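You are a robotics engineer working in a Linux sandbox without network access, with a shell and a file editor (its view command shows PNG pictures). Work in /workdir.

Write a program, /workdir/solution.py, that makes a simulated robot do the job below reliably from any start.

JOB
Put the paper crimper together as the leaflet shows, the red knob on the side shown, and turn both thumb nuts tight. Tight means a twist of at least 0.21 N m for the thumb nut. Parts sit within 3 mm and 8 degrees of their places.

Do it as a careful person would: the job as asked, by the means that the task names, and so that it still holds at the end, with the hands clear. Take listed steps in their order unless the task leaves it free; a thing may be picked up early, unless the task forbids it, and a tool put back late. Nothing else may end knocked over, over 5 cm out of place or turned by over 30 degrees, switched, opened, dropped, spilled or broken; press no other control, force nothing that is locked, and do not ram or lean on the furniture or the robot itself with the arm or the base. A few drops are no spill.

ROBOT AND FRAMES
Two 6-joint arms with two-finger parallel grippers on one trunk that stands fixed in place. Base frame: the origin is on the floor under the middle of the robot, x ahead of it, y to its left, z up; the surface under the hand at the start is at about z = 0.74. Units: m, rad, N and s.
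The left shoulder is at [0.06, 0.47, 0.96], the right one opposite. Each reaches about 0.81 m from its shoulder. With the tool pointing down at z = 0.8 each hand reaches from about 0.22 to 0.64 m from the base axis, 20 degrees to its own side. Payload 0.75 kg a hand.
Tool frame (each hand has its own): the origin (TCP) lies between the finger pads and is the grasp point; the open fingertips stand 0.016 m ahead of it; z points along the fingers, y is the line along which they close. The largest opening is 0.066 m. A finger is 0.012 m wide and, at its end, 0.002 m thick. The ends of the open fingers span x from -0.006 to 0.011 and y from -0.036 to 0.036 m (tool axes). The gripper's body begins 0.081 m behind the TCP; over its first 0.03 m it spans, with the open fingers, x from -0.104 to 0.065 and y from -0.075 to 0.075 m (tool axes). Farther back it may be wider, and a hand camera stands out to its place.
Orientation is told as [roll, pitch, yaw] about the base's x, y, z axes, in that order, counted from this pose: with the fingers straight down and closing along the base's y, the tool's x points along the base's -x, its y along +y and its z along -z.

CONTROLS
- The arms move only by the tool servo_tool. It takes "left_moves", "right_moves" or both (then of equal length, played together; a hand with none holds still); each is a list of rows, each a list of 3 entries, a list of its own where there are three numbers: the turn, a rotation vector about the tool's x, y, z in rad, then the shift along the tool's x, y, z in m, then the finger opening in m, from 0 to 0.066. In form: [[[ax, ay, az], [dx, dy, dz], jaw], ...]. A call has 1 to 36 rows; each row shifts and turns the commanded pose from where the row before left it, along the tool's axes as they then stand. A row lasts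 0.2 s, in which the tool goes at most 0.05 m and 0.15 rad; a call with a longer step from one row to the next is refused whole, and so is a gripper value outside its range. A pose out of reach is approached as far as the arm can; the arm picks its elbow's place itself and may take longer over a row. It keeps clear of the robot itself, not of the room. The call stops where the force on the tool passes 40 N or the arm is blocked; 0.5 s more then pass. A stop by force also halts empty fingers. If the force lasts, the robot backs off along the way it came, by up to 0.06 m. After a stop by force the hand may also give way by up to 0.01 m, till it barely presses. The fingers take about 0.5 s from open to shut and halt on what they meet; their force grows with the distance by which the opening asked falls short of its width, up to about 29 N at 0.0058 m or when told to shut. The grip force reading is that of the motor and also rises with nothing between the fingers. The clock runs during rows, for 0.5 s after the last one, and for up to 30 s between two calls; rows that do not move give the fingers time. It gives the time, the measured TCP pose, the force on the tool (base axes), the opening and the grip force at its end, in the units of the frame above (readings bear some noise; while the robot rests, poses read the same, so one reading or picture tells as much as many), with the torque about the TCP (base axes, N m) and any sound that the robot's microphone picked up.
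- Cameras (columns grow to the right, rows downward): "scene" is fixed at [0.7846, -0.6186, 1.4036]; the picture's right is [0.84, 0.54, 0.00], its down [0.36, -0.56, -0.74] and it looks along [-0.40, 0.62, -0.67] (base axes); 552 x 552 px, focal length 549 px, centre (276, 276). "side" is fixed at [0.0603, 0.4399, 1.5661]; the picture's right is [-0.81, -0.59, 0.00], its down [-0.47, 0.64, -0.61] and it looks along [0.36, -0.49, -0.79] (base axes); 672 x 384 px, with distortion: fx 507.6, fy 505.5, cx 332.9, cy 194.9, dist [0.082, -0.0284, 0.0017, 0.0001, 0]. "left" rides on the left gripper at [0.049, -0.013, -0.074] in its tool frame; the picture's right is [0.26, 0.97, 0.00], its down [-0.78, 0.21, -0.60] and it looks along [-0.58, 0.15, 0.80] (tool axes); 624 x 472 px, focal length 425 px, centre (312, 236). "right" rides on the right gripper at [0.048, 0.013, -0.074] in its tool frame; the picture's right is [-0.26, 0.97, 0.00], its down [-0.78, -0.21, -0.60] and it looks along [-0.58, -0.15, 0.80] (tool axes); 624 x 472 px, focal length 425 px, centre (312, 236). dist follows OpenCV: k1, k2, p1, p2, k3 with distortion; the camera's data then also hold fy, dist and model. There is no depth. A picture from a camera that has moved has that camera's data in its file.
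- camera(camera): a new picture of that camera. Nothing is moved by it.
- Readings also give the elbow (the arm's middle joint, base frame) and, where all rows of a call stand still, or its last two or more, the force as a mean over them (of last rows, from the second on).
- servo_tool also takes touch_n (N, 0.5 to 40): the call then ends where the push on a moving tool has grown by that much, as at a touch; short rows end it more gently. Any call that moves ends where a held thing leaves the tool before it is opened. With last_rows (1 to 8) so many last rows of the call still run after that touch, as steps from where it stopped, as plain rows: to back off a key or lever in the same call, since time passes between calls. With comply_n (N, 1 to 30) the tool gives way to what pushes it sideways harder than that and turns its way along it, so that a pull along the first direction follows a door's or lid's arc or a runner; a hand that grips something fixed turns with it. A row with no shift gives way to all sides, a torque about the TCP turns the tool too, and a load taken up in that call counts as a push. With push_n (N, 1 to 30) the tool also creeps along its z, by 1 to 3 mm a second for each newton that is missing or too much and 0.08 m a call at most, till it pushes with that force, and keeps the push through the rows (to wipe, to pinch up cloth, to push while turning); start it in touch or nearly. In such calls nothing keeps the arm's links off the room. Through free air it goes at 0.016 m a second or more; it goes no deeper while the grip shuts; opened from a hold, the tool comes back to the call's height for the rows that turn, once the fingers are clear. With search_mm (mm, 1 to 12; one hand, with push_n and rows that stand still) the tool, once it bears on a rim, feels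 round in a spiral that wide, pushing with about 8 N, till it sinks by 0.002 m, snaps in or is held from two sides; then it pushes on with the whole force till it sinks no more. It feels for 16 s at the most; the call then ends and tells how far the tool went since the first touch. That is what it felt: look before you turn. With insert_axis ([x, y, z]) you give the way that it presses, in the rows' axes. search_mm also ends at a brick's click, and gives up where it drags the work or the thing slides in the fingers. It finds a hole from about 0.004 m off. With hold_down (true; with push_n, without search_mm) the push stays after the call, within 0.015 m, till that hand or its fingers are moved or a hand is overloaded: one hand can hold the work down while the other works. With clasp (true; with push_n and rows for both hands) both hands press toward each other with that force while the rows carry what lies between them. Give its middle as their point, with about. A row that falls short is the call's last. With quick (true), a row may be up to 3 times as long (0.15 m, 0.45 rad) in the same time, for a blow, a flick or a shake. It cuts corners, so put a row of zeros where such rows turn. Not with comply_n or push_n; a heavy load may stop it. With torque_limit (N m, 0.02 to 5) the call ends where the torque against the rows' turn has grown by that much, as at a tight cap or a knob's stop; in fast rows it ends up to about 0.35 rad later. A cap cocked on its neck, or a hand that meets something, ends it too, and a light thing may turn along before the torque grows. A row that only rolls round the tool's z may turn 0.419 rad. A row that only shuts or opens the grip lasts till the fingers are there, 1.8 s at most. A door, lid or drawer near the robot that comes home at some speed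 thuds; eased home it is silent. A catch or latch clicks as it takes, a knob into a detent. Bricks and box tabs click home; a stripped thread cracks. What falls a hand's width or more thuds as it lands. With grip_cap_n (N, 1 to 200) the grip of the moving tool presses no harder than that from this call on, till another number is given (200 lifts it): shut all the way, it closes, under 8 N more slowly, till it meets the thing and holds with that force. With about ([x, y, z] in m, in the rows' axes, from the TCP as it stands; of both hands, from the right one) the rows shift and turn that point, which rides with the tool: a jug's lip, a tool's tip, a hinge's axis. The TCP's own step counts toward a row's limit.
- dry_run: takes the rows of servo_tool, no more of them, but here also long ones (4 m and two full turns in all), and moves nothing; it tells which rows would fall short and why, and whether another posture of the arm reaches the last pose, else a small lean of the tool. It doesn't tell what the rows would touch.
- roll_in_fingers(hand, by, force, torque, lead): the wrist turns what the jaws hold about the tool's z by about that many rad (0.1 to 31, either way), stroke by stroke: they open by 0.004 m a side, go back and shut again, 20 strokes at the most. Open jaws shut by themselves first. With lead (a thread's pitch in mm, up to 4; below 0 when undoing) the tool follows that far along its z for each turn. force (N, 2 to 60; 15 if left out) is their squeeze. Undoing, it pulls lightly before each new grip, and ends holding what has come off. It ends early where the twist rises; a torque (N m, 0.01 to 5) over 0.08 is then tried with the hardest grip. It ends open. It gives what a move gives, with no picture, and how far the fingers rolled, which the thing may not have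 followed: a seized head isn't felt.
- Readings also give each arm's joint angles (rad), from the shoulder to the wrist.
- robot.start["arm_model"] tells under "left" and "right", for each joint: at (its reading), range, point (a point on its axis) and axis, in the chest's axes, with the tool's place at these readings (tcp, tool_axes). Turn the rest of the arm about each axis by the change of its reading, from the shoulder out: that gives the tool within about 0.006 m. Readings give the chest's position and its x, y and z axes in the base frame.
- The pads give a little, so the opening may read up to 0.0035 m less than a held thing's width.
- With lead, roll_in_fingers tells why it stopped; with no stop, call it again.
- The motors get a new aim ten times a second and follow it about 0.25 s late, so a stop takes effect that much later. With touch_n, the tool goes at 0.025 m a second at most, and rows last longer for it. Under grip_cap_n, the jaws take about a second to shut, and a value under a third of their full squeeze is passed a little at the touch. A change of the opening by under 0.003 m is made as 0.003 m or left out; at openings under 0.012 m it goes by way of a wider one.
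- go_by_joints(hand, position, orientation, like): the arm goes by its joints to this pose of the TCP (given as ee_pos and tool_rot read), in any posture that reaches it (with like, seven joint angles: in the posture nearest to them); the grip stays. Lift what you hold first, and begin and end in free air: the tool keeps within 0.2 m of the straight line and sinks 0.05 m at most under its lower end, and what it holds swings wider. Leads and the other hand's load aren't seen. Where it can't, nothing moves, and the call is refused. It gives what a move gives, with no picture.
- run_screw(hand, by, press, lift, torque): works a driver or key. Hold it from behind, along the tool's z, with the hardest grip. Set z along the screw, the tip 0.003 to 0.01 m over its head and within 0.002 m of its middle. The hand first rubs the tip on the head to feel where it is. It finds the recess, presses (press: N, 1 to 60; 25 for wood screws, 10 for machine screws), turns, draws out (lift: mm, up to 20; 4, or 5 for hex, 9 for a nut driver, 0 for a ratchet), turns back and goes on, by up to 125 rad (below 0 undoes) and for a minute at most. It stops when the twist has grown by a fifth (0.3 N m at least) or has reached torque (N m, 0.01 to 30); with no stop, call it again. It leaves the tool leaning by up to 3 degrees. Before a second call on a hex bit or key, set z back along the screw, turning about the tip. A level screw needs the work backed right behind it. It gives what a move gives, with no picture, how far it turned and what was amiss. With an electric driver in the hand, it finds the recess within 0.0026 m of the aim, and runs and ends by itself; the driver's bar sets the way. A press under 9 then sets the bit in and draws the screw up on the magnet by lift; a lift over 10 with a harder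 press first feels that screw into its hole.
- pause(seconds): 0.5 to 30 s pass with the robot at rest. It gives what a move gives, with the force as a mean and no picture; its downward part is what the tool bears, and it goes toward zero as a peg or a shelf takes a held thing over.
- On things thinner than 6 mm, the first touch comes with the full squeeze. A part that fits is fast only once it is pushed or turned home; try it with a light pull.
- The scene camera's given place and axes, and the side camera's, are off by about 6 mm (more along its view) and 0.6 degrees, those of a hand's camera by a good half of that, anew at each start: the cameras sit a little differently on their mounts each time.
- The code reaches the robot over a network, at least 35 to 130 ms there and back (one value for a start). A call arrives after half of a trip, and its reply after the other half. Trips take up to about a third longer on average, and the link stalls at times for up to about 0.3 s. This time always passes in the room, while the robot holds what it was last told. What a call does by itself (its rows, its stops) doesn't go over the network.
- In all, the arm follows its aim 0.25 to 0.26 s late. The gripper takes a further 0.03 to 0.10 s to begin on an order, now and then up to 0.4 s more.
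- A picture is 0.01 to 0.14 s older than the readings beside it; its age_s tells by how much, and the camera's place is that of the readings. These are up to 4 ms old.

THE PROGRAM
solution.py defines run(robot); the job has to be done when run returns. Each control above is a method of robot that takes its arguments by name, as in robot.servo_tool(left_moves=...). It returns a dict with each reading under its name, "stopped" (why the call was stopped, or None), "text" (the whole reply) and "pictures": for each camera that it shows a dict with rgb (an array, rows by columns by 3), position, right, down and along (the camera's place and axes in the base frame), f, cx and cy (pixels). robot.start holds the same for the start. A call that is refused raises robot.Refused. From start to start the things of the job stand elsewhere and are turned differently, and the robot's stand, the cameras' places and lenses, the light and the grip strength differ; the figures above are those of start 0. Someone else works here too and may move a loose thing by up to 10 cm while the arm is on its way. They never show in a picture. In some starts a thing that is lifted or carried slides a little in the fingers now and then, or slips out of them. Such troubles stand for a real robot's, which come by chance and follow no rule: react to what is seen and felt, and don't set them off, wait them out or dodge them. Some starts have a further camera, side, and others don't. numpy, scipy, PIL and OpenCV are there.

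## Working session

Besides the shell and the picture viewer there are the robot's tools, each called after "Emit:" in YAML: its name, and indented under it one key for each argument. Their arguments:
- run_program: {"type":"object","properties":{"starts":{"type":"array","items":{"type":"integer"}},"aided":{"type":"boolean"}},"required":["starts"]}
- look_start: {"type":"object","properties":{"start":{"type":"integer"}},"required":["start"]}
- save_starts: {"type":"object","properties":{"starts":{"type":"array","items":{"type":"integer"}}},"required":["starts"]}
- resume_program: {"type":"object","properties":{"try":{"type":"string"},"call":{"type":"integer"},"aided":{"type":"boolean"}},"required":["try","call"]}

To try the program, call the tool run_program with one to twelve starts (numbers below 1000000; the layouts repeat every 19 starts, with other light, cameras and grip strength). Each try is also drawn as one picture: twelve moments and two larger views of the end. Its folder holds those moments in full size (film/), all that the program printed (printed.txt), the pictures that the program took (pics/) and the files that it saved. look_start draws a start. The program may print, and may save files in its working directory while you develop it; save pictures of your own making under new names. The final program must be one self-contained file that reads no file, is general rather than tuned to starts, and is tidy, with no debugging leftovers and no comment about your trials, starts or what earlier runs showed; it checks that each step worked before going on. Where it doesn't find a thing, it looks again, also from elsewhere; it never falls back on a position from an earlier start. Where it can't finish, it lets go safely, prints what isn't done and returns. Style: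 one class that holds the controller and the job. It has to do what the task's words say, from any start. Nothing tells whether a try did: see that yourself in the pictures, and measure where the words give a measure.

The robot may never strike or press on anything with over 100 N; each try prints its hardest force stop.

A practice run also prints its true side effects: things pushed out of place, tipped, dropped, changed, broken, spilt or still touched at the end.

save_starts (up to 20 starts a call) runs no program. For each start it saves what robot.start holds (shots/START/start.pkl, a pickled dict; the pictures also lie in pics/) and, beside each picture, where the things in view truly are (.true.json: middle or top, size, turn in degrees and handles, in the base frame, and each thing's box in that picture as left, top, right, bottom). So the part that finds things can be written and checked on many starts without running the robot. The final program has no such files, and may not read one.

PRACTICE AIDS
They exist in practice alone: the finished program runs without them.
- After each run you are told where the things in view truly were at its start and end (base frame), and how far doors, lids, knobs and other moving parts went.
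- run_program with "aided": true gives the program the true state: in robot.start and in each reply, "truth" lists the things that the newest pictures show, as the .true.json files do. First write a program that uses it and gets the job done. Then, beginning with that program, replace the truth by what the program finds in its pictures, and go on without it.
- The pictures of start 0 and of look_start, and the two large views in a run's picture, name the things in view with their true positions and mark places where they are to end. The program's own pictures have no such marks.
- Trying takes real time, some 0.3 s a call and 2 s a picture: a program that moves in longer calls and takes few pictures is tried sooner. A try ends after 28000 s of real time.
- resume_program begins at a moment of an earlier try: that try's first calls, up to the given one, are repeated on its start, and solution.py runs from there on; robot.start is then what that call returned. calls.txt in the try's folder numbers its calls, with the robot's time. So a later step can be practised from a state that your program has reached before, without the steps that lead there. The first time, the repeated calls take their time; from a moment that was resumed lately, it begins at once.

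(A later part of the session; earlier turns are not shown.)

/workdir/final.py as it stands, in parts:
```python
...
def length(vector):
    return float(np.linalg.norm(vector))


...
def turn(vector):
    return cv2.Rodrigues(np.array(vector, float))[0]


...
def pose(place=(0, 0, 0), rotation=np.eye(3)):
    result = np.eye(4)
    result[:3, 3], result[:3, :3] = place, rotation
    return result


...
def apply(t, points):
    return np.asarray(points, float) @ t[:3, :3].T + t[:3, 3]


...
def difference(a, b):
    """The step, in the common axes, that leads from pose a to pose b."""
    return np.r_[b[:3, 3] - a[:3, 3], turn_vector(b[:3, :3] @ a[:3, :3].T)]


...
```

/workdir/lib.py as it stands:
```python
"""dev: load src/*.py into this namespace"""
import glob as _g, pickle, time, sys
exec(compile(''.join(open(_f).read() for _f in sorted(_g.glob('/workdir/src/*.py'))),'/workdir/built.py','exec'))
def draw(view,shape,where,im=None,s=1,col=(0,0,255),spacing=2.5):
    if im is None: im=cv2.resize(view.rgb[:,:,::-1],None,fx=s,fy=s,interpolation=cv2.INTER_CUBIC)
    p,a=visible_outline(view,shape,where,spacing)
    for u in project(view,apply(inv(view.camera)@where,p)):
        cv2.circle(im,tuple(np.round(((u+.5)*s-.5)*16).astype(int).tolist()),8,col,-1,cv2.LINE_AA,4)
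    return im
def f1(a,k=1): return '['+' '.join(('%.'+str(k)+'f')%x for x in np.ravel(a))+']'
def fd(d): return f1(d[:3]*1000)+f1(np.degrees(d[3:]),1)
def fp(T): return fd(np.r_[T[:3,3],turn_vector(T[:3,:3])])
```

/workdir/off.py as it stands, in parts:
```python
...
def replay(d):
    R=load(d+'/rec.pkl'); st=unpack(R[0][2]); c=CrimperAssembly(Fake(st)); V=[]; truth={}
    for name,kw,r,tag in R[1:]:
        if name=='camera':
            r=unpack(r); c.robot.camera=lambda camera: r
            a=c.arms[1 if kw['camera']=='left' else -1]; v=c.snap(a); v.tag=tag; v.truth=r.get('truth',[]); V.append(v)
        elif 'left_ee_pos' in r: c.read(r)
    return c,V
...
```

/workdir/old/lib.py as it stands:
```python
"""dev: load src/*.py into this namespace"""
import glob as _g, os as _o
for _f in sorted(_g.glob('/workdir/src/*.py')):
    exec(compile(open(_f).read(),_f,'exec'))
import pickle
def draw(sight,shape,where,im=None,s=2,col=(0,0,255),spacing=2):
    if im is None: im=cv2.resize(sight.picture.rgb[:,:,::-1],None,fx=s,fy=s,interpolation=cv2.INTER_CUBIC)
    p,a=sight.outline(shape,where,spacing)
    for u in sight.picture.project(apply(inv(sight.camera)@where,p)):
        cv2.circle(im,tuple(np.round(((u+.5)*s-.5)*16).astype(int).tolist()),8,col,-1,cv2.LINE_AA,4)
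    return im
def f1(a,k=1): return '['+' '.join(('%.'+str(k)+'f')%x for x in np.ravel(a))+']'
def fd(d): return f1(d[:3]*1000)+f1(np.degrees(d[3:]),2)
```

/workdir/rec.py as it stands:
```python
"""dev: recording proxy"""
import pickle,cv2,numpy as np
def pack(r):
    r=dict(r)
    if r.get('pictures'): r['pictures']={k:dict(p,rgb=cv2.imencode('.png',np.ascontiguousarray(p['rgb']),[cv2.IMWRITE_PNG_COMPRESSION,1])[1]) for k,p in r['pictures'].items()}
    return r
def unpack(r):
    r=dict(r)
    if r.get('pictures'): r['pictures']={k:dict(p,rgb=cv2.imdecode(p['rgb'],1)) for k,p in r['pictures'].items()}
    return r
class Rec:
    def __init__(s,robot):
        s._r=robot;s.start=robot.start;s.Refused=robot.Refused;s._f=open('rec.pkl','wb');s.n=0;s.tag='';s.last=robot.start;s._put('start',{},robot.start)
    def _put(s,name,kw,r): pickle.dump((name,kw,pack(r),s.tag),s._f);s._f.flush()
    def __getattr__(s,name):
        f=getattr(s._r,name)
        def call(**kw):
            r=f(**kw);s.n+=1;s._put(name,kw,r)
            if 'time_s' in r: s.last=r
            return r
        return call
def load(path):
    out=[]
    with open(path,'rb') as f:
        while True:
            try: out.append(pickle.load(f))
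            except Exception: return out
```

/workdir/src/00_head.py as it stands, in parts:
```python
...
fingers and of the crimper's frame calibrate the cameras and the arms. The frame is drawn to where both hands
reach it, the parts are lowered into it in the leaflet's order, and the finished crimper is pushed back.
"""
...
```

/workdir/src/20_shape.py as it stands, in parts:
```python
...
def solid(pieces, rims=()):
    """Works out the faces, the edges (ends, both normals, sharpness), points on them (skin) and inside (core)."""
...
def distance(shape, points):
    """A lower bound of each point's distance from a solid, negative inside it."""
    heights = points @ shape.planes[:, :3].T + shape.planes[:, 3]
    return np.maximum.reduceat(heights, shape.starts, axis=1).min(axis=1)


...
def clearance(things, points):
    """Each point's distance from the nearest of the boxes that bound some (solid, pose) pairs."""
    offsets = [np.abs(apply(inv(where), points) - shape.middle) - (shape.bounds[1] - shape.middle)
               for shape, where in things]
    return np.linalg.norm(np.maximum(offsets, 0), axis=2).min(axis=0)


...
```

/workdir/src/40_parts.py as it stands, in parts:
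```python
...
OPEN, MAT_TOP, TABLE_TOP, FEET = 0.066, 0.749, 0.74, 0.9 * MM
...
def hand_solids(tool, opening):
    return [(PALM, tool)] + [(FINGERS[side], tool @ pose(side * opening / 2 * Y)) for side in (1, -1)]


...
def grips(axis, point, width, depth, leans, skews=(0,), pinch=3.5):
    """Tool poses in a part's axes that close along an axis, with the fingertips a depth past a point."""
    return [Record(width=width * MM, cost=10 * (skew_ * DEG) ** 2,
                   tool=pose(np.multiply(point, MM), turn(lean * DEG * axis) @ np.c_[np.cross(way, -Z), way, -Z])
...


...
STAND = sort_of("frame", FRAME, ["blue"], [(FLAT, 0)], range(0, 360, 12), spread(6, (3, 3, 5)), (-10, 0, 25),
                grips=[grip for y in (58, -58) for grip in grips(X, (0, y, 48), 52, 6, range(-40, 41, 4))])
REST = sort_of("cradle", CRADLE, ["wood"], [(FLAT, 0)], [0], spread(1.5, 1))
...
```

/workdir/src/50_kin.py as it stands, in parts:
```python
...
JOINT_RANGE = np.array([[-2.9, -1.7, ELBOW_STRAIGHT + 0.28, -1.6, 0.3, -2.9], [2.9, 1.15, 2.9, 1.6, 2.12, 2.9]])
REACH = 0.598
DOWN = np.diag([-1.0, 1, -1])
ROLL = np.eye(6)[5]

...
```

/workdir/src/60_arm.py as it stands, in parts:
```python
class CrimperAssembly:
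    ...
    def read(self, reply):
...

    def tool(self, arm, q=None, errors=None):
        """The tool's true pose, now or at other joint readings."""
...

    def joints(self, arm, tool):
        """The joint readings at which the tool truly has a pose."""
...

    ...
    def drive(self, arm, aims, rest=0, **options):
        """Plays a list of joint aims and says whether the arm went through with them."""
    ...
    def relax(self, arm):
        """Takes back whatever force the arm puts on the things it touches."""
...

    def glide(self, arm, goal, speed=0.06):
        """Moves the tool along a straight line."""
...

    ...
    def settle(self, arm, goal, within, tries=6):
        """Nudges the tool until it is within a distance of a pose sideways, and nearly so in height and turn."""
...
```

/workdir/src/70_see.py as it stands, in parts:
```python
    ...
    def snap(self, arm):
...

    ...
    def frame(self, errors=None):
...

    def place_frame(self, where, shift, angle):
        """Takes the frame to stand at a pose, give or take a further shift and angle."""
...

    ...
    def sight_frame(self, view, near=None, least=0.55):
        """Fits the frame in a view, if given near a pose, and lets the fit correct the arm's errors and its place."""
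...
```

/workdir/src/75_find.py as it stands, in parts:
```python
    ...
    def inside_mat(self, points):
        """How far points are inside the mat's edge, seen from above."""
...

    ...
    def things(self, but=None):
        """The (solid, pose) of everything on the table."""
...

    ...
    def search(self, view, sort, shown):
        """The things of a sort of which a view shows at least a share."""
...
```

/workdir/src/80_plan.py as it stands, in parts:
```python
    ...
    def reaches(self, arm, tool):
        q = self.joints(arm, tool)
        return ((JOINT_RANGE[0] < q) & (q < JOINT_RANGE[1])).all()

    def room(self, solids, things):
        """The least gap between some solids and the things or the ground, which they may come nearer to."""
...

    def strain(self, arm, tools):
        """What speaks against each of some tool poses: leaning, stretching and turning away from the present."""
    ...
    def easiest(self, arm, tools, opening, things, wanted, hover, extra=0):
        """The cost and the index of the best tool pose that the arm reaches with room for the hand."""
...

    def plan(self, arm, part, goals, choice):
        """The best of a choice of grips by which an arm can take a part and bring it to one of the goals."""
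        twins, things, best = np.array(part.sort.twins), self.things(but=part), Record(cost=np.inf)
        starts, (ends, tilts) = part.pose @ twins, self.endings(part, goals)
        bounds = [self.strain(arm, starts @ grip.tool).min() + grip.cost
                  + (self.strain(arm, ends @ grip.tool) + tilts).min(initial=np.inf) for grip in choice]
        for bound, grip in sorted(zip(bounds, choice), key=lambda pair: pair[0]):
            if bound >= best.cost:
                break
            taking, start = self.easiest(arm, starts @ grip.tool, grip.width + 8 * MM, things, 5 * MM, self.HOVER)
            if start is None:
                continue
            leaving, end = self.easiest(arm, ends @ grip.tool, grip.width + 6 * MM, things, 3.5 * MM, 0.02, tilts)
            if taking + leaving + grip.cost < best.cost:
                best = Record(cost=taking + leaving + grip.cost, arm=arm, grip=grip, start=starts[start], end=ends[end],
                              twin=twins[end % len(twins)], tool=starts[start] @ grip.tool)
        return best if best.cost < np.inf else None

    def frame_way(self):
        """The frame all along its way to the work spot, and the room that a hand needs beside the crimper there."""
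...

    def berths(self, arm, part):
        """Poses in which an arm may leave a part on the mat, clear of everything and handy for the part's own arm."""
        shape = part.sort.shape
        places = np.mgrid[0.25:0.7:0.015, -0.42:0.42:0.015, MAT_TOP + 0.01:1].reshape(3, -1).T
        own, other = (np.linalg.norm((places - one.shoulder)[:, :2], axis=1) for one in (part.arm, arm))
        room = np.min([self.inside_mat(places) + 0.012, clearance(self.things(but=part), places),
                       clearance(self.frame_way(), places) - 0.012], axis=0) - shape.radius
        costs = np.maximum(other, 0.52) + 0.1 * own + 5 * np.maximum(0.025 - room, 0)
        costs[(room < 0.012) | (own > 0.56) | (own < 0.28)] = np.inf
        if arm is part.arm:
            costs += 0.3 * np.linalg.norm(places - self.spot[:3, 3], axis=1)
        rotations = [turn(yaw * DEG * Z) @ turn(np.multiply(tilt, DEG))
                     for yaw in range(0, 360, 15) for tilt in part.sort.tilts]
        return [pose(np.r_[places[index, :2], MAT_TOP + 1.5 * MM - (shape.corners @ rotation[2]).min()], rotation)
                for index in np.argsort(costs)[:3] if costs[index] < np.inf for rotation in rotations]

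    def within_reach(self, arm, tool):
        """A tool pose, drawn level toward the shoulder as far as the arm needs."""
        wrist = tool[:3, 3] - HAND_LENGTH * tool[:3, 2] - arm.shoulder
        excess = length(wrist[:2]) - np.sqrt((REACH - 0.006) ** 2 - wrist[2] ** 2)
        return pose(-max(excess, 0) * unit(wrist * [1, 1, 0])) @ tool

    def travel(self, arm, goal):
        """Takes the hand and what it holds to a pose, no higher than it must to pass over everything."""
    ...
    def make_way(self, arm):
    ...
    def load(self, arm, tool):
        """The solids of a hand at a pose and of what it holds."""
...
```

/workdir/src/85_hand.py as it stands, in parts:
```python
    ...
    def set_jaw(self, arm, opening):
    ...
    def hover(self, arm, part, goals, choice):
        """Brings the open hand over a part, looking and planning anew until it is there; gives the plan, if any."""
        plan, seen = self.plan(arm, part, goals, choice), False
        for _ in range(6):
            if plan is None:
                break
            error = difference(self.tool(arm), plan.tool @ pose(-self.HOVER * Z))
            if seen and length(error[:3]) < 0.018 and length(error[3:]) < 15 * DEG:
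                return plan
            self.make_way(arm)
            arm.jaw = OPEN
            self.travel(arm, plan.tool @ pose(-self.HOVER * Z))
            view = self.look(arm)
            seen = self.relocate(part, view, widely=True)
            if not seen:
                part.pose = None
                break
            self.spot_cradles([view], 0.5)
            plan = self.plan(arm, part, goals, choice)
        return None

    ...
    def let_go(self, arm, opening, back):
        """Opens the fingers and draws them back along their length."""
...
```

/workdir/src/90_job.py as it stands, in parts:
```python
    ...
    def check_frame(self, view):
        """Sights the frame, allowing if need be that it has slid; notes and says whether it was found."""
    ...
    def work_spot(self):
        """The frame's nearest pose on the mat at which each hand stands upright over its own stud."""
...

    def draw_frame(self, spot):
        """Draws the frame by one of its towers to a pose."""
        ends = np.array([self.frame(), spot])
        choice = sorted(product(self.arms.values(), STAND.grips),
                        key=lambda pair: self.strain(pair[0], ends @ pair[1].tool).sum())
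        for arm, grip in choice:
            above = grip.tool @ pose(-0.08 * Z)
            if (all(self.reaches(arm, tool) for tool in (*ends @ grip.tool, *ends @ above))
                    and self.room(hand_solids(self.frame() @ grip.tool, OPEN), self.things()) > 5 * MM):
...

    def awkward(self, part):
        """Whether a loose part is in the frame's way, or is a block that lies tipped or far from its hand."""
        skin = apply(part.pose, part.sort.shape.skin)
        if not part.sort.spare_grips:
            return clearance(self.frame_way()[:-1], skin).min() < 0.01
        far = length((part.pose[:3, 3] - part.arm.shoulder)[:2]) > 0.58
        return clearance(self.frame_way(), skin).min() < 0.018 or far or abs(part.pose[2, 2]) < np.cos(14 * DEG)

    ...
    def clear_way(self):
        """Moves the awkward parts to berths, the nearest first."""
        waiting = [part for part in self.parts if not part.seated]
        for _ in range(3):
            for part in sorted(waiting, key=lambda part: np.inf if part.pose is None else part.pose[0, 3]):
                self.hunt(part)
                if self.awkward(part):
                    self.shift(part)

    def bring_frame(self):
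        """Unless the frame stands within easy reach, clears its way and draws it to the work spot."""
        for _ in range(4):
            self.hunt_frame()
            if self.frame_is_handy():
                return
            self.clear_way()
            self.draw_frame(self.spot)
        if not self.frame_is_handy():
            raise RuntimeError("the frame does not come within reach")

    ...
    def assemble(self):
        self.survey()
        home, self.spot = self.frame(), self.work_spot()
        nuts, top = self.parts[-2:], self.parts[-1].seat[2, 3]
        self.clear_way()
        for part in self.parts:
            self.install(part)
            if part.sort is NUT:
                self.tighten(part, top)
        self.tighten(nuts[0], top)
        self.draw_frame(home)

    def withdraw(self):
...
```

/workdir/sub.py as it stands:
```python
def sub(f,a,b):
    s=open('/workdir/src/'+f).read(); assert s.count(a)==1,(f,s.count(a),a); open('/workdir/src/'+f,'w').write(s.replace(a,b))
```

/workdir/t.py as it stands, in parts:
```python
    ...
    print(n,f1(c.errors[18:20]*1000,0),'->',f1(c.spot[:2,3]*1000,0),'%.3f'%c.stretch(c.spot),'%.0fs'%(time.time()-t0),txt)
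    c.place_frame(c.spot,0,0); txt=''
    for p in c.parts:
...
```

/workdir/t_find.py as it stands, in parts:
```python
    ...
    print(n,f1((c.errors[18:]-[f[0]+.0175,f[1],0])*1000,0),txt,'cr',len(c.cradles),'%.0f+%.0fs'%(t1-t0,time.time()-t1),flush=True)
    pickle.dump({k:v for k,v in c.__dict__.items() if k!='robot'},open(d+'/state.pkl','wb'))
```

```bash
cd /workdir && cat > t3.py <<'EOF'
from off import *
import re
out=pickle.load(open('runs/036_start6/dry.pkl','rb')); D=[]
for P,t in out:
    m=re.search(r"\(row (\d+): ([^;]*); short by ([\d.]+)",t)
    if m and 'body' in m.group(2) and int(m.group(1))>3:
        p=pose((float(m.group(3)),0,0))@P[int(m.group(1))-1]; D.append(p)
print(len(D),len(out))
best=[]
for xb in np.arange(100,220,10):
  for zb in np.arange(760,880,10):
    B=solid([box((xb-150,xb),(-600,600),(zb-80,zb))])
    g=[min(distance(B,apply(w,s.skin)).min() for s,w in hand_solids(p,.04)) for p in D]
    best.append((np.std(g),np.mean(g),np.max(g),xb,zb))
for b in sorted(best)[:6]: print(f1(np.array(b)*[1000,1000,1000,1,1]))
_,_,_,xb,zb=sorted(best)[0]; B=solid([box((xb-150,xb),(-600,600),(zb-80,zb))])
for p in D[:40]: print(f1(p[:3,3]*1000,0),'%.0f'%np.degrees(np.arccos(-p[2,2])),f1([distance(B,apply(w,s.skin)).min()*1000 for s,w in hand_solids(p,.04)],0),end='; ')
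EOF
./py t3.py
```

```text
87 90
[5.1 -30.8 -21.5 210.0 870.0]
[5.4 8.9 18.5 170.0 830.0]
[5.4 18.9 28.5 160.0 820.0]
[5.4 -21.1 -11.5 200.0 860.0]
[5.4 -11.1 -1.5 190.0 850.0]
[5.4 -1.1 8.5 180.0 840.0]
[296 275 761] 12 [-39 57 35]; [240 324 803] 27 [-37 -32 -14]; [243 242 763] 0 [-35 -21 33]; [196 196 812] 6 [6 -32 -31]; [241 160 818] 18 [-7 11 -27]; [228 93 835] 22 [2 -26 16]; [233 107 787] 14 [-34 -8 -31]; [256 283 767] 10 [-35 13 -1]; [264 84 765] 11 [-35 -10 47]; [239 -29 778] 20 [-39 -27 11]; [230 69 806] 9 [-5 3 -29]; [250 -8 789] 9 [-22 -21 47]; [259 150 836] 42 [-27 18 -26]; [234 116 823] 22 [-10 -3 -28]; [226 279 831] 7 [23 -25 29]; [215 56 834] 10 [20 -28 -1]; [234 253 761] 1 [-39 -16 1]; [250 -23 827] 42 [-38 -2 -26]; [248 54 805] 19 [-22 -23 44]; [250 65 805] 25 [-33 -28 10]; [274 113 772] 27 [-35 -8 38]; [236 282 793] 2 [-11 -28 19]; [224 60 812] 16 [-10 1 -28]; [269 -26 829] 42 [-36 14 -21]; [217 260 838] 19 [11 -0 -27]; [225 154 831] 12 [14 -26 12]; [235 236 814] 11 [1 12 -27]; [245 181 805] 18 [-19 -24 38]; [252 343 767] 24 [-37 27 -18]; [208 186 838] 0 [36 -27 -6]; [212 181 776] 8 [-36 -33 -32]; [225 -15 818] 17 [-6 -2 -27]; [234 298 766] 6 [-37 5 -27]; [252 77 814] 22 [-19 22 -27]; [233 -13 823] 21 [-7 0 -28]; [240 345 799] 9 [-12 -27 14]; [234 144 822] 15 [4 -24 36]; [250 95 778] 15 [-40 -23 15]; [257 -50 793] 24 [-36 22 -17]; [257 340 838] 38 [-23 22 -25]; 
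```

```bash
cd /workdir && cat > e.py <<'EOF'
from sub import sub
sub('80_plan.py','''        q = self.joints(arm, tool)
        return ((JOINT_RANGE[0] < q) & (q < JOINT_RANGE[1])).all()
''','''        """Whether a tool pose is within the joints' range, with the hand clear of the robot's trunk."""
        q = self.joints(arm, tool)
        hand = np.vstack([apply(where, shape.skin) for shape, where in hand_solids(tool, 0.04)])
        return ((JOINT_RANGE[0] < q) & (q < JOINT_RANGE[1])).all() and (hand[:, ::2] > TRUNK_EDGE).any(axis=1).all()
''')
sub('50_kin.py','''REACH = 0.598
''','''REACH = 0.598
TRUNK_EDGE = 0.188, 0.848  # x and z
''')
sub('80_plan.py','''    def plan(self, arm, part, goals, choice):
        """The best of a choice of grips by which an arm can take a part and bring it to one of the goals."""''','''    def plan(self, arm, part, goals, choice, stay=0.0):
        """The best of a choice of grips by which an arm can take a part and bring it to one of the goals.

        Stay is the price of turning the hand from where it is.
        """''')
sub('80_plan.py','''            taking, start = self.easiest(arm, starts @ grip.tool, grip.width + 8 * MM, things, 5 * MM, self.HOVER)
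''','''            tools = starts @ grip.tool
            turning = stay * np.linalg.norm(tools[:, :3, :3] - self.tool(arm)[:3, :3], axis=(1, 2))
            taking, start = self.easiest(arm, tools, grip.width + 8 * MM, things, 5 * MM, self.HOVER, turning)
''')
sub('80_plan.py','tool=starts[start] @ grip.tool)','tool=tools[start])')
sub('85_hand.py','''        for _ in range(6):
            if plan is None:''','''        for look in range(1, 7):
            if plan is None:''')
sub('85_hand.py','''            plan = self.plan(arm, part, goals, choice)
        return None''','''            plan = self.plan(arm, part, goals, choice, stay=0.05 * look)
        return None''')
sub('40_parts.py','''                grips=[grip for y in (58, -58) for grip in grips(X, (0, y, 48), 52, 6, range(-40, 41, 4))])''','''                grips=[grip for y in (58, -58) for axis, x, width in ((X, 0, 52), (Y, -16, 12))
                       for grip in grips(axis, (x, y, 50), width, 6, range(-40, 41, 4))])''')
s=open('src/90_job.py').read()
a=s.index('    def draw_frame'); b=s.index('    def awkward')
s=s[:a]+'''    def draw_frame(self):
        """Draws the frame by one of its towers to the work spot."""
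        ends = np.array([self.frame(), self.spot])
        choice = sorted(product(self.arms.values(), STAND.grips),
                        key=lambda pair: self.strain(pair[0], ends @ pair[1].tool).sum())
        for arm, grip in choice:
            above, opening = grip.tool @ pose(-0.08 * Z), min(grip.width + 0.02, OPEN)
            if (all(self.reaches(arm, tool) for tool in (*ends @ grip.tool, *ends @ above))
                    and self.room(hand_solids(self.frame() @ grip.tool, opening), self.things()) > 4 * MM):
                break
        else:
            raise RuntimeError("no hand reaches the frame")
        self.make_way(arm)
        arm.jaw = OPEN
        self.travel(arm, self.frame() @ above)
        if not self.check_frame(self.snap(arm)):
            return
        arm.jaw = opening
        self.settle(arm, self.frame() @ above, 1.5 * MM, tries=2)
        self.glide(arm, self.frame() @ grip.tool)
        self.settle(arm, self.frame() @ grip.tool, 1.5 * MM, tries=3)
        self.set_jaw(arm, 0)
        if abs(arm.opening - grip.width) < 3 * MM:
            self.haul(arm)
        self.relax(arm)
        self.let_go(arm, opening, 0.08)
        self.set_jaw(arm, OPEN)
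        self.place_frame(self.frame(), 2 * MM, 0.02)
        self.check_frame(self.snap(arm))

    def haul(self, arm):
        """Slides the gripped frame to the work spot, aiming past it by as much as the frame's friction holds back."""
        hold = inv(self.frame()) @ self.tool(arm)
        self.glide(arm, self.spot @ hold, speed=0.04)
        for pulls_left in (3, 2, 1, 0):
            self.place_frame(self.tool(arm) @ inv(hold), 4 * MM, 0.08)
            self.sight_frame(self.snap(arm))
            hold, error = inv(self.frame()) @ self.tool(arm), difference(self.frame(), self.spot)
            if not pulls_left or length(error[:2]) < 5 * MM and abs(error[5]) < 5 * DEG:
                return
            goal = arm.aim + 0.8 * (self.joints(arm, self.spot @ hold) - arm.q)
            self.drive(arm, np.linspace(arm.aim, goal, 5)[1:])

'''+s[b:]
open('src/90_job.py','w').write(s)
sub('90_job.py','self.draw_frame(self.spot)','self.draw_frame()')
sub('90_job.py','''        self.draw_frame(home)
''','')
sub('90_job.py','home, self.spot = self.frame(), self.work_spot()','self.spot = self.work_spot()')
sub('00_head.py','''reach it, the parts are lowered into it in the leaflet's order, and the finished crimper is pushed back.''','''reach it, the parts are lowered into it in the leaflet's order, and the nuts are turned until they resist.''')
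EOF
./py e.py; ./build dev; cat >> t.py <<'EOF'
EOF
python - <<'EOF'
s=open('/workdir/t.py').read()
s=s.replace("    c.place_frame(c.spot,0,0); txt=''","""    ends=np.array([c.frame(),c.spot]); txt=''
    for arm,grip in sorted(product(c.arms.values(),STAND.grips),key=lambda pair:c.strain(pair[0],ends@pair[1].tool).sum()):
        if all(c.reaches(arm,t) for t in (*ends@grip.tool,*ends@grip.tool@pose(-.08*Z))) and c.room(hand_solids(c.frame()@grip.tool,min(grip.width+.02,OPEN)),c.things())>4*MM:
            txt='frame %s w%.0f lean %.0f y%.0f|'%(arm.name[0],grip.width*1000,np.degrees(np.arccos(-grip.tool[2,2])),grip.tool[1,3]*1000); break
    c.place_frame(c.spot,0,0)""")
open('/workdir/t.py','w').write(s)
EOF
(./py t_find.py 7 > /tmp/a.txt & ./py t_find.py 10 > /tmp/b.txt; wait; cat /tmp/a.txt /tmp/b.txt); ./py t.py
```

```text
1510 lines
7 [-4 -2 -3]  fee:3 kno:2 bra:1 bra:1 pla:4 nyl:3(89/90) nyl:2 bri:1 nut:1 nut:2 cr 4 6+57s
10 [3 5 9]  fee:3 kno:1 bra:1 bra:1 pla:1 nyl:1 nyl:1 bri:7 nut:1 nut:1 cr 4 5+37s
1 [592 -19] -> [445 -15] 0.565 1s 
   brass.l [395 -60] t2 l c0.10 lean 12>10 w21.8 to [430 135] t0
   nylon.r [409 -106] t1 r c-0.01 lean 1>0 w21.8 to [430 -195] t0
   brass.r [565 -125] t2 r c0.07 lean 10>10 w21.8 to [490 -210] t0
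    frame r w12 lean 20 y-58| 0.02 0.05 0.02 -0.00 0.17 0.06 0.04 0.61 0.01 0.01
4 [493 73] -> [420 0] 0.558 1s 
   brass.r [273 -132] t19 r c0.05 lean 10>10 w21.8 to [370 -180] t0
   nylon.r [275 76] t33 l c0.24 lean 14>25 w20.9 to [310 -120] t0
   brass.l [339 -10] t0 l c-0.01 lean 0>0 w21.8 to [325 165] t0
    frame l w12 lean 0 y58| 0.00 0.05 -0.00 -0.00 0.04 0.04 0.04 0.04 -0.01 0.00
5 [531 33] -> [435 -15] 0.558 1s 
   brass.r [315 -249] t88 r c0.86 lean 33>35 w20.9 to [460 -195] t20
   nylon.r [380 -79] t3 r c-0.01 lean 3>0 w20.9 to [445 -255] t0
   brass.l [478 -69] t2 r c0.26 lean 12>18 w20.9 to [355 120] t15
    frame l w12 lean 4 y58| 0.02 0.04 0.01 -0.01 0.05 0.05 0.04 0.10 -0.00 0.00
7 [531 73] -> [435 -15] 0.558 1s 
   nylon.l [309 25] t90 l c0.94 lean 35>40 w21.8 to [355 150] t15
   nylon.r [331 -40] t0 r c-0.01 lean 0>0 w21.8 to [355 -180] t0
   brass.r [452 -165] t1 r c-0.01 lean 1>0 w20.9 to [520 -195] t0
    frame l w12 lean 0 y58| 0.02 0.04 0.00 -0.01 0.07 0.06 0.04 0.10 -0.00 0.00
8 [535 28] -> [435 -15] 0.558 1s 
   nylon.l [321 316] t42 l c0.22 lean 12>10 w20.9 to [415 150] t20
   brass.r [350 -35] t2 r c-0.01 lean 2>0 w20.9 to [385 -195] t0
   nylon.r [397 281] t1 NO PLAN
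   nylon.r [397 281] t1 NO PLAN
   nylon.r [397 281] t1 NO PLAN
    frame l w12 lean 4 y58| 0.02 0.05 0.01 -0.01 0.05 0.05 NONE 0.10 -0.00 0.00
9 [483 -20] -> [435 -15] 0.558 1s 
   brass.r [262 -241] t90 r c0.94 lean 35>40 w21.8 to [325 -135] t15
   nylon.l [265 34] t19 l c0.05 lean 9>10 w21.8 to [400 135] t0
   nylon.r [350 -85] t1 r c-0.01 lean 1>0 w20.9 to [385 -195] t0
   brass.l [477 -154] t1 r c-0.00 lean 1>0 w21.8 to [310 -30] t0
    frame r w12 lean 0 y-58| 0.07 0.36 0.01 -0.00 0.03 0.06 0.04 0.10 0.00 0.00
10 [589 -20] -> [445 -15] 0.565 1s 
   brass.l [415 -140] t1 r c0.58 lean 20>35 w21.8 to [415 135] t15
   nylon.l [432 -22] t1 l c0.09 lean 10>10 w20.9 to [445 180] t0
   nylon.r [441 -95] t0 r c-0.01 lean 0>0 w21.8 to [445 -195] t0
    frame r w12 lean 20 y-58| 0.02 0.06 0.01 -0.00 0.11 0.06 0.04 0.73 0.01 0.01
12 [490 79] -> [415 5] 0.559 1s 
   brass.r [319 -56] t0 r c-0.01 lean 0>0 w20.9 to [370 -180] t0
   brass.l [358 47] t1 l c-0.01 lean 1>0 w21.8 to [325 180] t0
   nylon.r [375 133] t1 l c0.08 lean 10>10 w21.8 to [310 -105] t0
    frame l w12 lean 0 y58| -0.00 0.04 -0.00 -0.01 0.05 0.04 0.04 0.03 -0.01 0.00
13 [533 27] -> [435 -15] 0.558 1s 
   brass.l [315 4] t21 l c0.06 lean 11>10 w20.9 to [400 150] t0
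   brass.r [388 -135] t1 r c-0.01 lean 1>0 w20.9 to [385 -195] t0
   nylon.l [409 61] t2 l c-0.01 lean 2>0 w20.9 to [460 180] t0
   nylon.r [457 -84] t2 r c0.01 lean 6>5 w20.9 to [445 -195] t0
    frame l w12 lean 4 y58| 0.02 0.04 0.00 -0.01 0.05 0.05 0.04 0.10 -0.00 0.00
17 [536 76] -> [435 -15] 0.558 1s 
   nylon.r [310 56] t89 r c0.97 lean 26>45 w20.9 to [385 -195] t20
   brass.r [314 -51] t86 r c0.91 lean 22>45 w20.9 to [445 -210] t20
   brass.l [426 29] t2 l c0.00 lean 2>0 w20.9 to [385 165] t0
    frame l w12 lean 4 y58| 0.02 0.05 0.00 -0.01 0.08 0.05 0.04 0.10 -0.00 0.00
18 [480 76] -> [410 10] 0.559 1s 
   brass.l [263 130] t19 l c0.07 lean 6>15 w20.9 to [325 165] t0
   nylon.r [300 250] t0 l c0.07 lean 10>10 w21.8 to [295 -105] t0
   brass.r [479 -106] t1 r c-0.00 lean 1>0 w21.8 to [325 -150] t0
    frame l w12 lean 0 y58| -0.00 0.04 -0.01 -0.00 0.04 0.04 0.04 0.02 -0.01 0.00
```

```bash
cd /workdir && cat > t3.py <<'EOF'
from off import *
d='runs/013_start8'; c,V=replay(d); old=pickle.load(open(d+'/state.pkl','rb'))
c.errors=old['errors']; c.mat=old['mat']; c.cradles=old['cradles']
for p,o in zip(c.parts,old['parts']): p.pose=o.pose
c.spot=c.work_spot()
c.parts[5].pose=pose((.415,.15,.757)); c.parts[3].pose=pose((.385,-.195,.758))
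for p in c.parts: print(p.sort.name,f1(p.pose[:3,3]*1000,0))
print(fp(c.mat.pose),c.mat.half)
p=c.parts[6]
for a in c.arms.values():
    B=c.berths(a,p); print(a.name,{tuple((b[:2,3]*1000).round()) for b in B})
EOF
./py t3.py
```

```text
feed plate [505 337 761]
knob roller [523 -231 777]
brass block [354 155 758]
brass block [385 -195 758]
plain roller [604 -235 778]
nylon block [415 150 757]
nylon block [397 281 757]
bridge [600 289 761]
thumb nut [369 382 757]
thumb nut [384 -335 757]
[503.0 27.0 749.0][0.0 0.0 90.0] [0.4105 0.1725]
left {(np.float64(445.0), np.float64(-195.0)), (np.float64(460.0), np.float64(-195.0)), (np.float64(370.0), np.float64(-255.0))}
right {(np.float64(445.0), np.float64(-195.0)), (np.float64(445.0), np.float64(-210.0)), (np.float64(460.0), np.float64(-195.0))}
```

```bash
cd /workdir && cat > e.py <<'EOF'
from sub import sub
s=open('src/80_plan.py').read()
a=s.index('    def berths'); b=s.index('    def within_reach')
s=s[:a]+'''    def berths(self, arm, part):
        """Poses in which an arm may leave a part on the mat: handy for its own arm, or else to pass it on to that."""
        shape, chosen = part.sort.shape, []
        places = np.mgrid[0.25:0.7:0.015, -0.42:0.42:0.015, MAT_TOP + 0.01:1].reshape(3, -1).T
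        own, other = (np.linalg.norm((places - one.shoulder)[:, :2], axis=1) for one in (part.arm, arm))
        room = np.minimum(self.inside_mat(places) + 0.012, clearance(self.things(but=part), places)) - shape.radius
        handy = (clearance(self.frame_way(), places) > shape.radius + 0.028) & (own < 0.56)
        costs = np.maximum(other, 0.52) + np.maximum(own, 0.52) + 0.1 * own + 5 * np.maximum(0.025 - room, 0)
        if arm is part.arm:
            costs += np.where(handy, 0.3 * np.linalg.norm(places - self.spot[:3, 3], axis=1), np.inf)
        costs += np.where((room < 0.012) | (own < 0.28), np.inf, 0.04 * ~handy)
        while len(chosen) < 3 and costs.min() < np.inf:
            chosen.append(places[costs.argmin(), :2])
            costs[np.linalg.norm(places[:, :2] - chosen[-1], axis=1) < 0.025] = np.inf
        rotations = [turn(yaw * DEG * Z) @ turn(np.multiply(tilt, DEG))
                     for yaw in range(0, 360, 15) for tilt in part.sort.tilts]
        return [pose((*place, MAT_TOP + 1.5 * MM - (shape.corners @ rotation[2]).min()), rotation)
                for place in chosen for rotation in rotations]

'''+s[b:]
open('src/80_plan.py','w').write(s)
sub('90_job.py','''        for _ in range(3):
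            for part in sorted(waiting''','''        for _ in range(4):
            for part in sorted(waiting''')
EOF
./py e.py; sed -i 's/range(3):/range(4):/' t.py; ./py t.py
```

```text
1 [592 -19] -> [445 -15] 0.565 1s 
   brass.l [395 -60] t2 l c0.10 lean 12>10 w21.8 to [430 135] t0
   nylon.r [409 -106] t1 r c-0.01 lean 1>0 w21.8 to [430 -195] t0
   brass.r [565 -125] t2 r c0.07 lean 10>10 w21.8 to [490 -195] t0
    frame r w12 lean 20 y-58| 0.02 0.05 0.02 -0.00 0.17 0.06 0.04 0.61 0.01 0.01
4 [493 73] -> [420 0] 0.558 1s 
   brass.r [273 -132] t19 r c0.05 lean 10>10 w21.8 to [340 -165] t0
   nylon.r [275 76] t33 l c0.21 lean 14>5 w20.9 to [355 45] t20
   brass.l [339 -10] t0 l c-0.01 lean 0>0 w21.8 to [325 165] t0
   nylon.r [355 45] t0 r c0.02 lean 5>5 w21.8 to [385 -210] t0
    frame l w12 lean 0 y58| 0.00 0.05 -0.00 -0.00 0.04 0.04 0.04 0.04 -0.01 0.00
5 [531 33] -> [435 -15] 0.558 1s 
   brass.r [315 -249] t88 r c0.86 lean 33>35 w20.9 to [445 -225] t20
   nylon.r [380 -79] t3 r c-0.01 lean 3>0 w20.9 to [370 -195] t0
   brass.l [478 -69] t2 r c0.01 lean 2>0 w20.9 to [355 -30] t0
   brass.l [355 -30] t0 l c0.00 lean 0>0 w21.8 to [370 150] t0
    frame l w12 lean 4 y58| 0.02 0.04 0.01 -0.01 0.05 0.05 0.04 0.10 -0.00 0.00
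7 [531 73] -> [435 -15] 0.558 1s 
   nylon.l [309 25] t90 l c0.94 lean 35>40 w21.8 to [355 165] t15
   nylon.r [331 -40] t0 r c-0.01 lean 0>0 w21.8 to [385 -195] t0
   brass.r [452 -165] t1 r c-0.01 lean 1>0 w20.9 to [430 -195] t0
    frame l w12 lean 0 y58| 0.02 0.04 0.00 -0.01 0.07 0.05 0.04 0.10 -0.00 0.00
8 [535 28] -> [435 -15] 0.558 1s 
   nylon.l [321 316] t42 l c0.22 lean 12>10 w20.9 to [415 165] t20
   brass.r [350 -35] t2 r c-0.01 lean 2>0 w20.9 to [385 -195] t0
   nylon.r [397 281] t1 l c-0.01 lean 1>0 w21.8 to [370 15] t0
   nylon.r [370 15] t0 r c0.00 lean 0>0 w21.8 to [370 -255] t0
    frame l w12 lean 4 y58| 0.02 0.05 0.01 -0.01 0.05 0.05 0.04 0.10 -0.00 0.00
9 [483 -20] -> [435 -15] 0.558 1s 
   brass.r [262 -241] t90 r c0.94 lean 35>40 w21.8 to [340 -165] t15
   nylon.l [265 34] t19 l c0.05 lean 9>10 w21.8 to [340 105] t0
   nylon.r [350 -85] t1 r c-0.01 lean 1>0 w20.9 to [310 -15] t0
   brass.l [477 -154] t1 r c-0.00 lean 1>0 w21.8 to [295 30] t0
    frame r w12 lean 0 y-58| 0.07 0.36 0.01 -0.00 0.03 0.06 0.04 0.10 0.00 0.00
10 [589 -20] -> [445 -15] 0.565 1s 
   brass.l [415 -140] t1 r c0.10 lean 10>10 w21.8 to [415 60] t0
   nylon.l [432 -22] t1 l c0.09 lean 10>10 w20.9 to [415 135] t0
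   nylon.r [441 -95] t0 r c-0.01 lean 0>0 w21.8 to [475 -195] t0
   brass.l [415 60] t0 l c-0.01 lean 0>0 w20.9 to [415 195] t0
    frame r w12 lean 20 y-58| 0.02 0.06 0.01 -0.00 0.11 0.06 0.04 0.73 0.01 0.01
12 [490 79] -> [415 5] 0.559 1s 
   brass.r [319 -56] t0 r c-0.01 lean 0>0 w20.9 to [355 -165] t0
   brass.l [358 47] t1 l c-0.01 lean 1>0 w21.8 to [340 195] t0
   nylon.r [375 133] t1 l c-0.00 lean 1>0 w20.9 to [325 -15] t0
   nylon.r [325 -15] t0 r c-0.01 lean 0>0 w20.9 to [415 -165] t0
    frame l w12 lean 0 y58| -0.00 0.04 -0.00 -0.01 0.05 0.04 0.04 0.03 -0.01 0.00
13 [533 27] -> [435 -15] 0.558 1s 
   brass.l [315 4] t21 l c0.06 lean 11>10 w20.9 to [370 135] t0
   brass.r [388 -135] t1 r c-0.01 lean 1>0 w20.9 to [385 -195] t0
   nylon.l [409 61] t2 l c-0.01 lean 2>0 w20.9 to [430 150] t0
   nylon.r [457 -84] t2 r c0.01 lean 6>5 w20.9 to [445 -195] t0
    frame l w12 lean 4 y58| 0.02 0.04 0.00 -0.01 0.05 0.05 0.04 0.10 -0.00 0.00
17 [536 76] -> [435 -15] 0.558 1s 
   nylon.r [310 56] t89 r c0.97 lean 26>45 w20.9 to [415 -195] t20
   brass.r [314 -51] t86 r c0.91 lean 22>45 w20.9 to [355 -180] t20
   brass.l [426 29] t2 l c0.00 lean 2>0 w20.9 to [385 180] t0
    frame l w12 lean 4 y58| 0.02 0.05 0.00 -0.01 0.08 0.05 0.04 0.10 -0.00 0.00
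18 [480 76] -> [410 10] 0.559 1s 
   brass.l [263 130] t19 l c0.07 lean 6>15 w20.9 to [340 165] t0
   nylon.r [300 250] t0 l c-0.01 lean 0>0 w21.8 to [310 15] t0
   brass.r [479 -106] t1 r c-0.00 lean 1>0 w21.8 to [490 -180] t0
   nylon.r [310 15] t0 r c-0.01 lean 0>0 w21.8 to [415 -285] t0
    frame l w12 lean 0 y58| -0.00 0.04 -0.01 -0.00 0.04 0.04 0.04 0.02 -0.01 0.00
```

```bash
cd /workdir && ls && cat build && wc -l src/*.py
```

```text
__pycache__
armdata.pkl
build
dev.py
devrun.py
e.py
final.py
full.py
lagdata.py
lg
lib.py
mont.py
mounts.pkl
off.py
old
pics
plot.py
py
rec.py
runs
shots
solution.py
src
start0
sub.py
t.py
t2.py
t3.py
t_find.py
tr.py
v
views.pkl
zoom.py
#!/bin/bash
# build: src/*.py -> final.py (and solution.py with argument "go")
cd /workdir; cat src/*.py > final.py
python - <<'P'
import ast
s=open('/workdir/final.py').read(); ast.parse(s)
for i,l in enumerate(s.split('\n')):
    if len(l)>120: print('long',i+1,len(l))
print(len(s.split('\n')),'lines')
P
[ "$1" = go ] && cp final.py solution.py
[ "$1" = dev ] && cp full.py solution.py
true
   15 src/00_head.py
   95 src/10_geom.py
  103 src/20_shape.py
  149 src/30_fit.py
   74 src/35_colour.py
  134 src/40_parts.py
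   45 src/50_kin.py
  117 src/60_arm.py
   91 src/70_see.py
   90 src/75_find.py
  120 src/80_plan.py
  197 src/85_hand.py
   65 src/87_nut.py
  217 src/90_job.py
 1512 total
```

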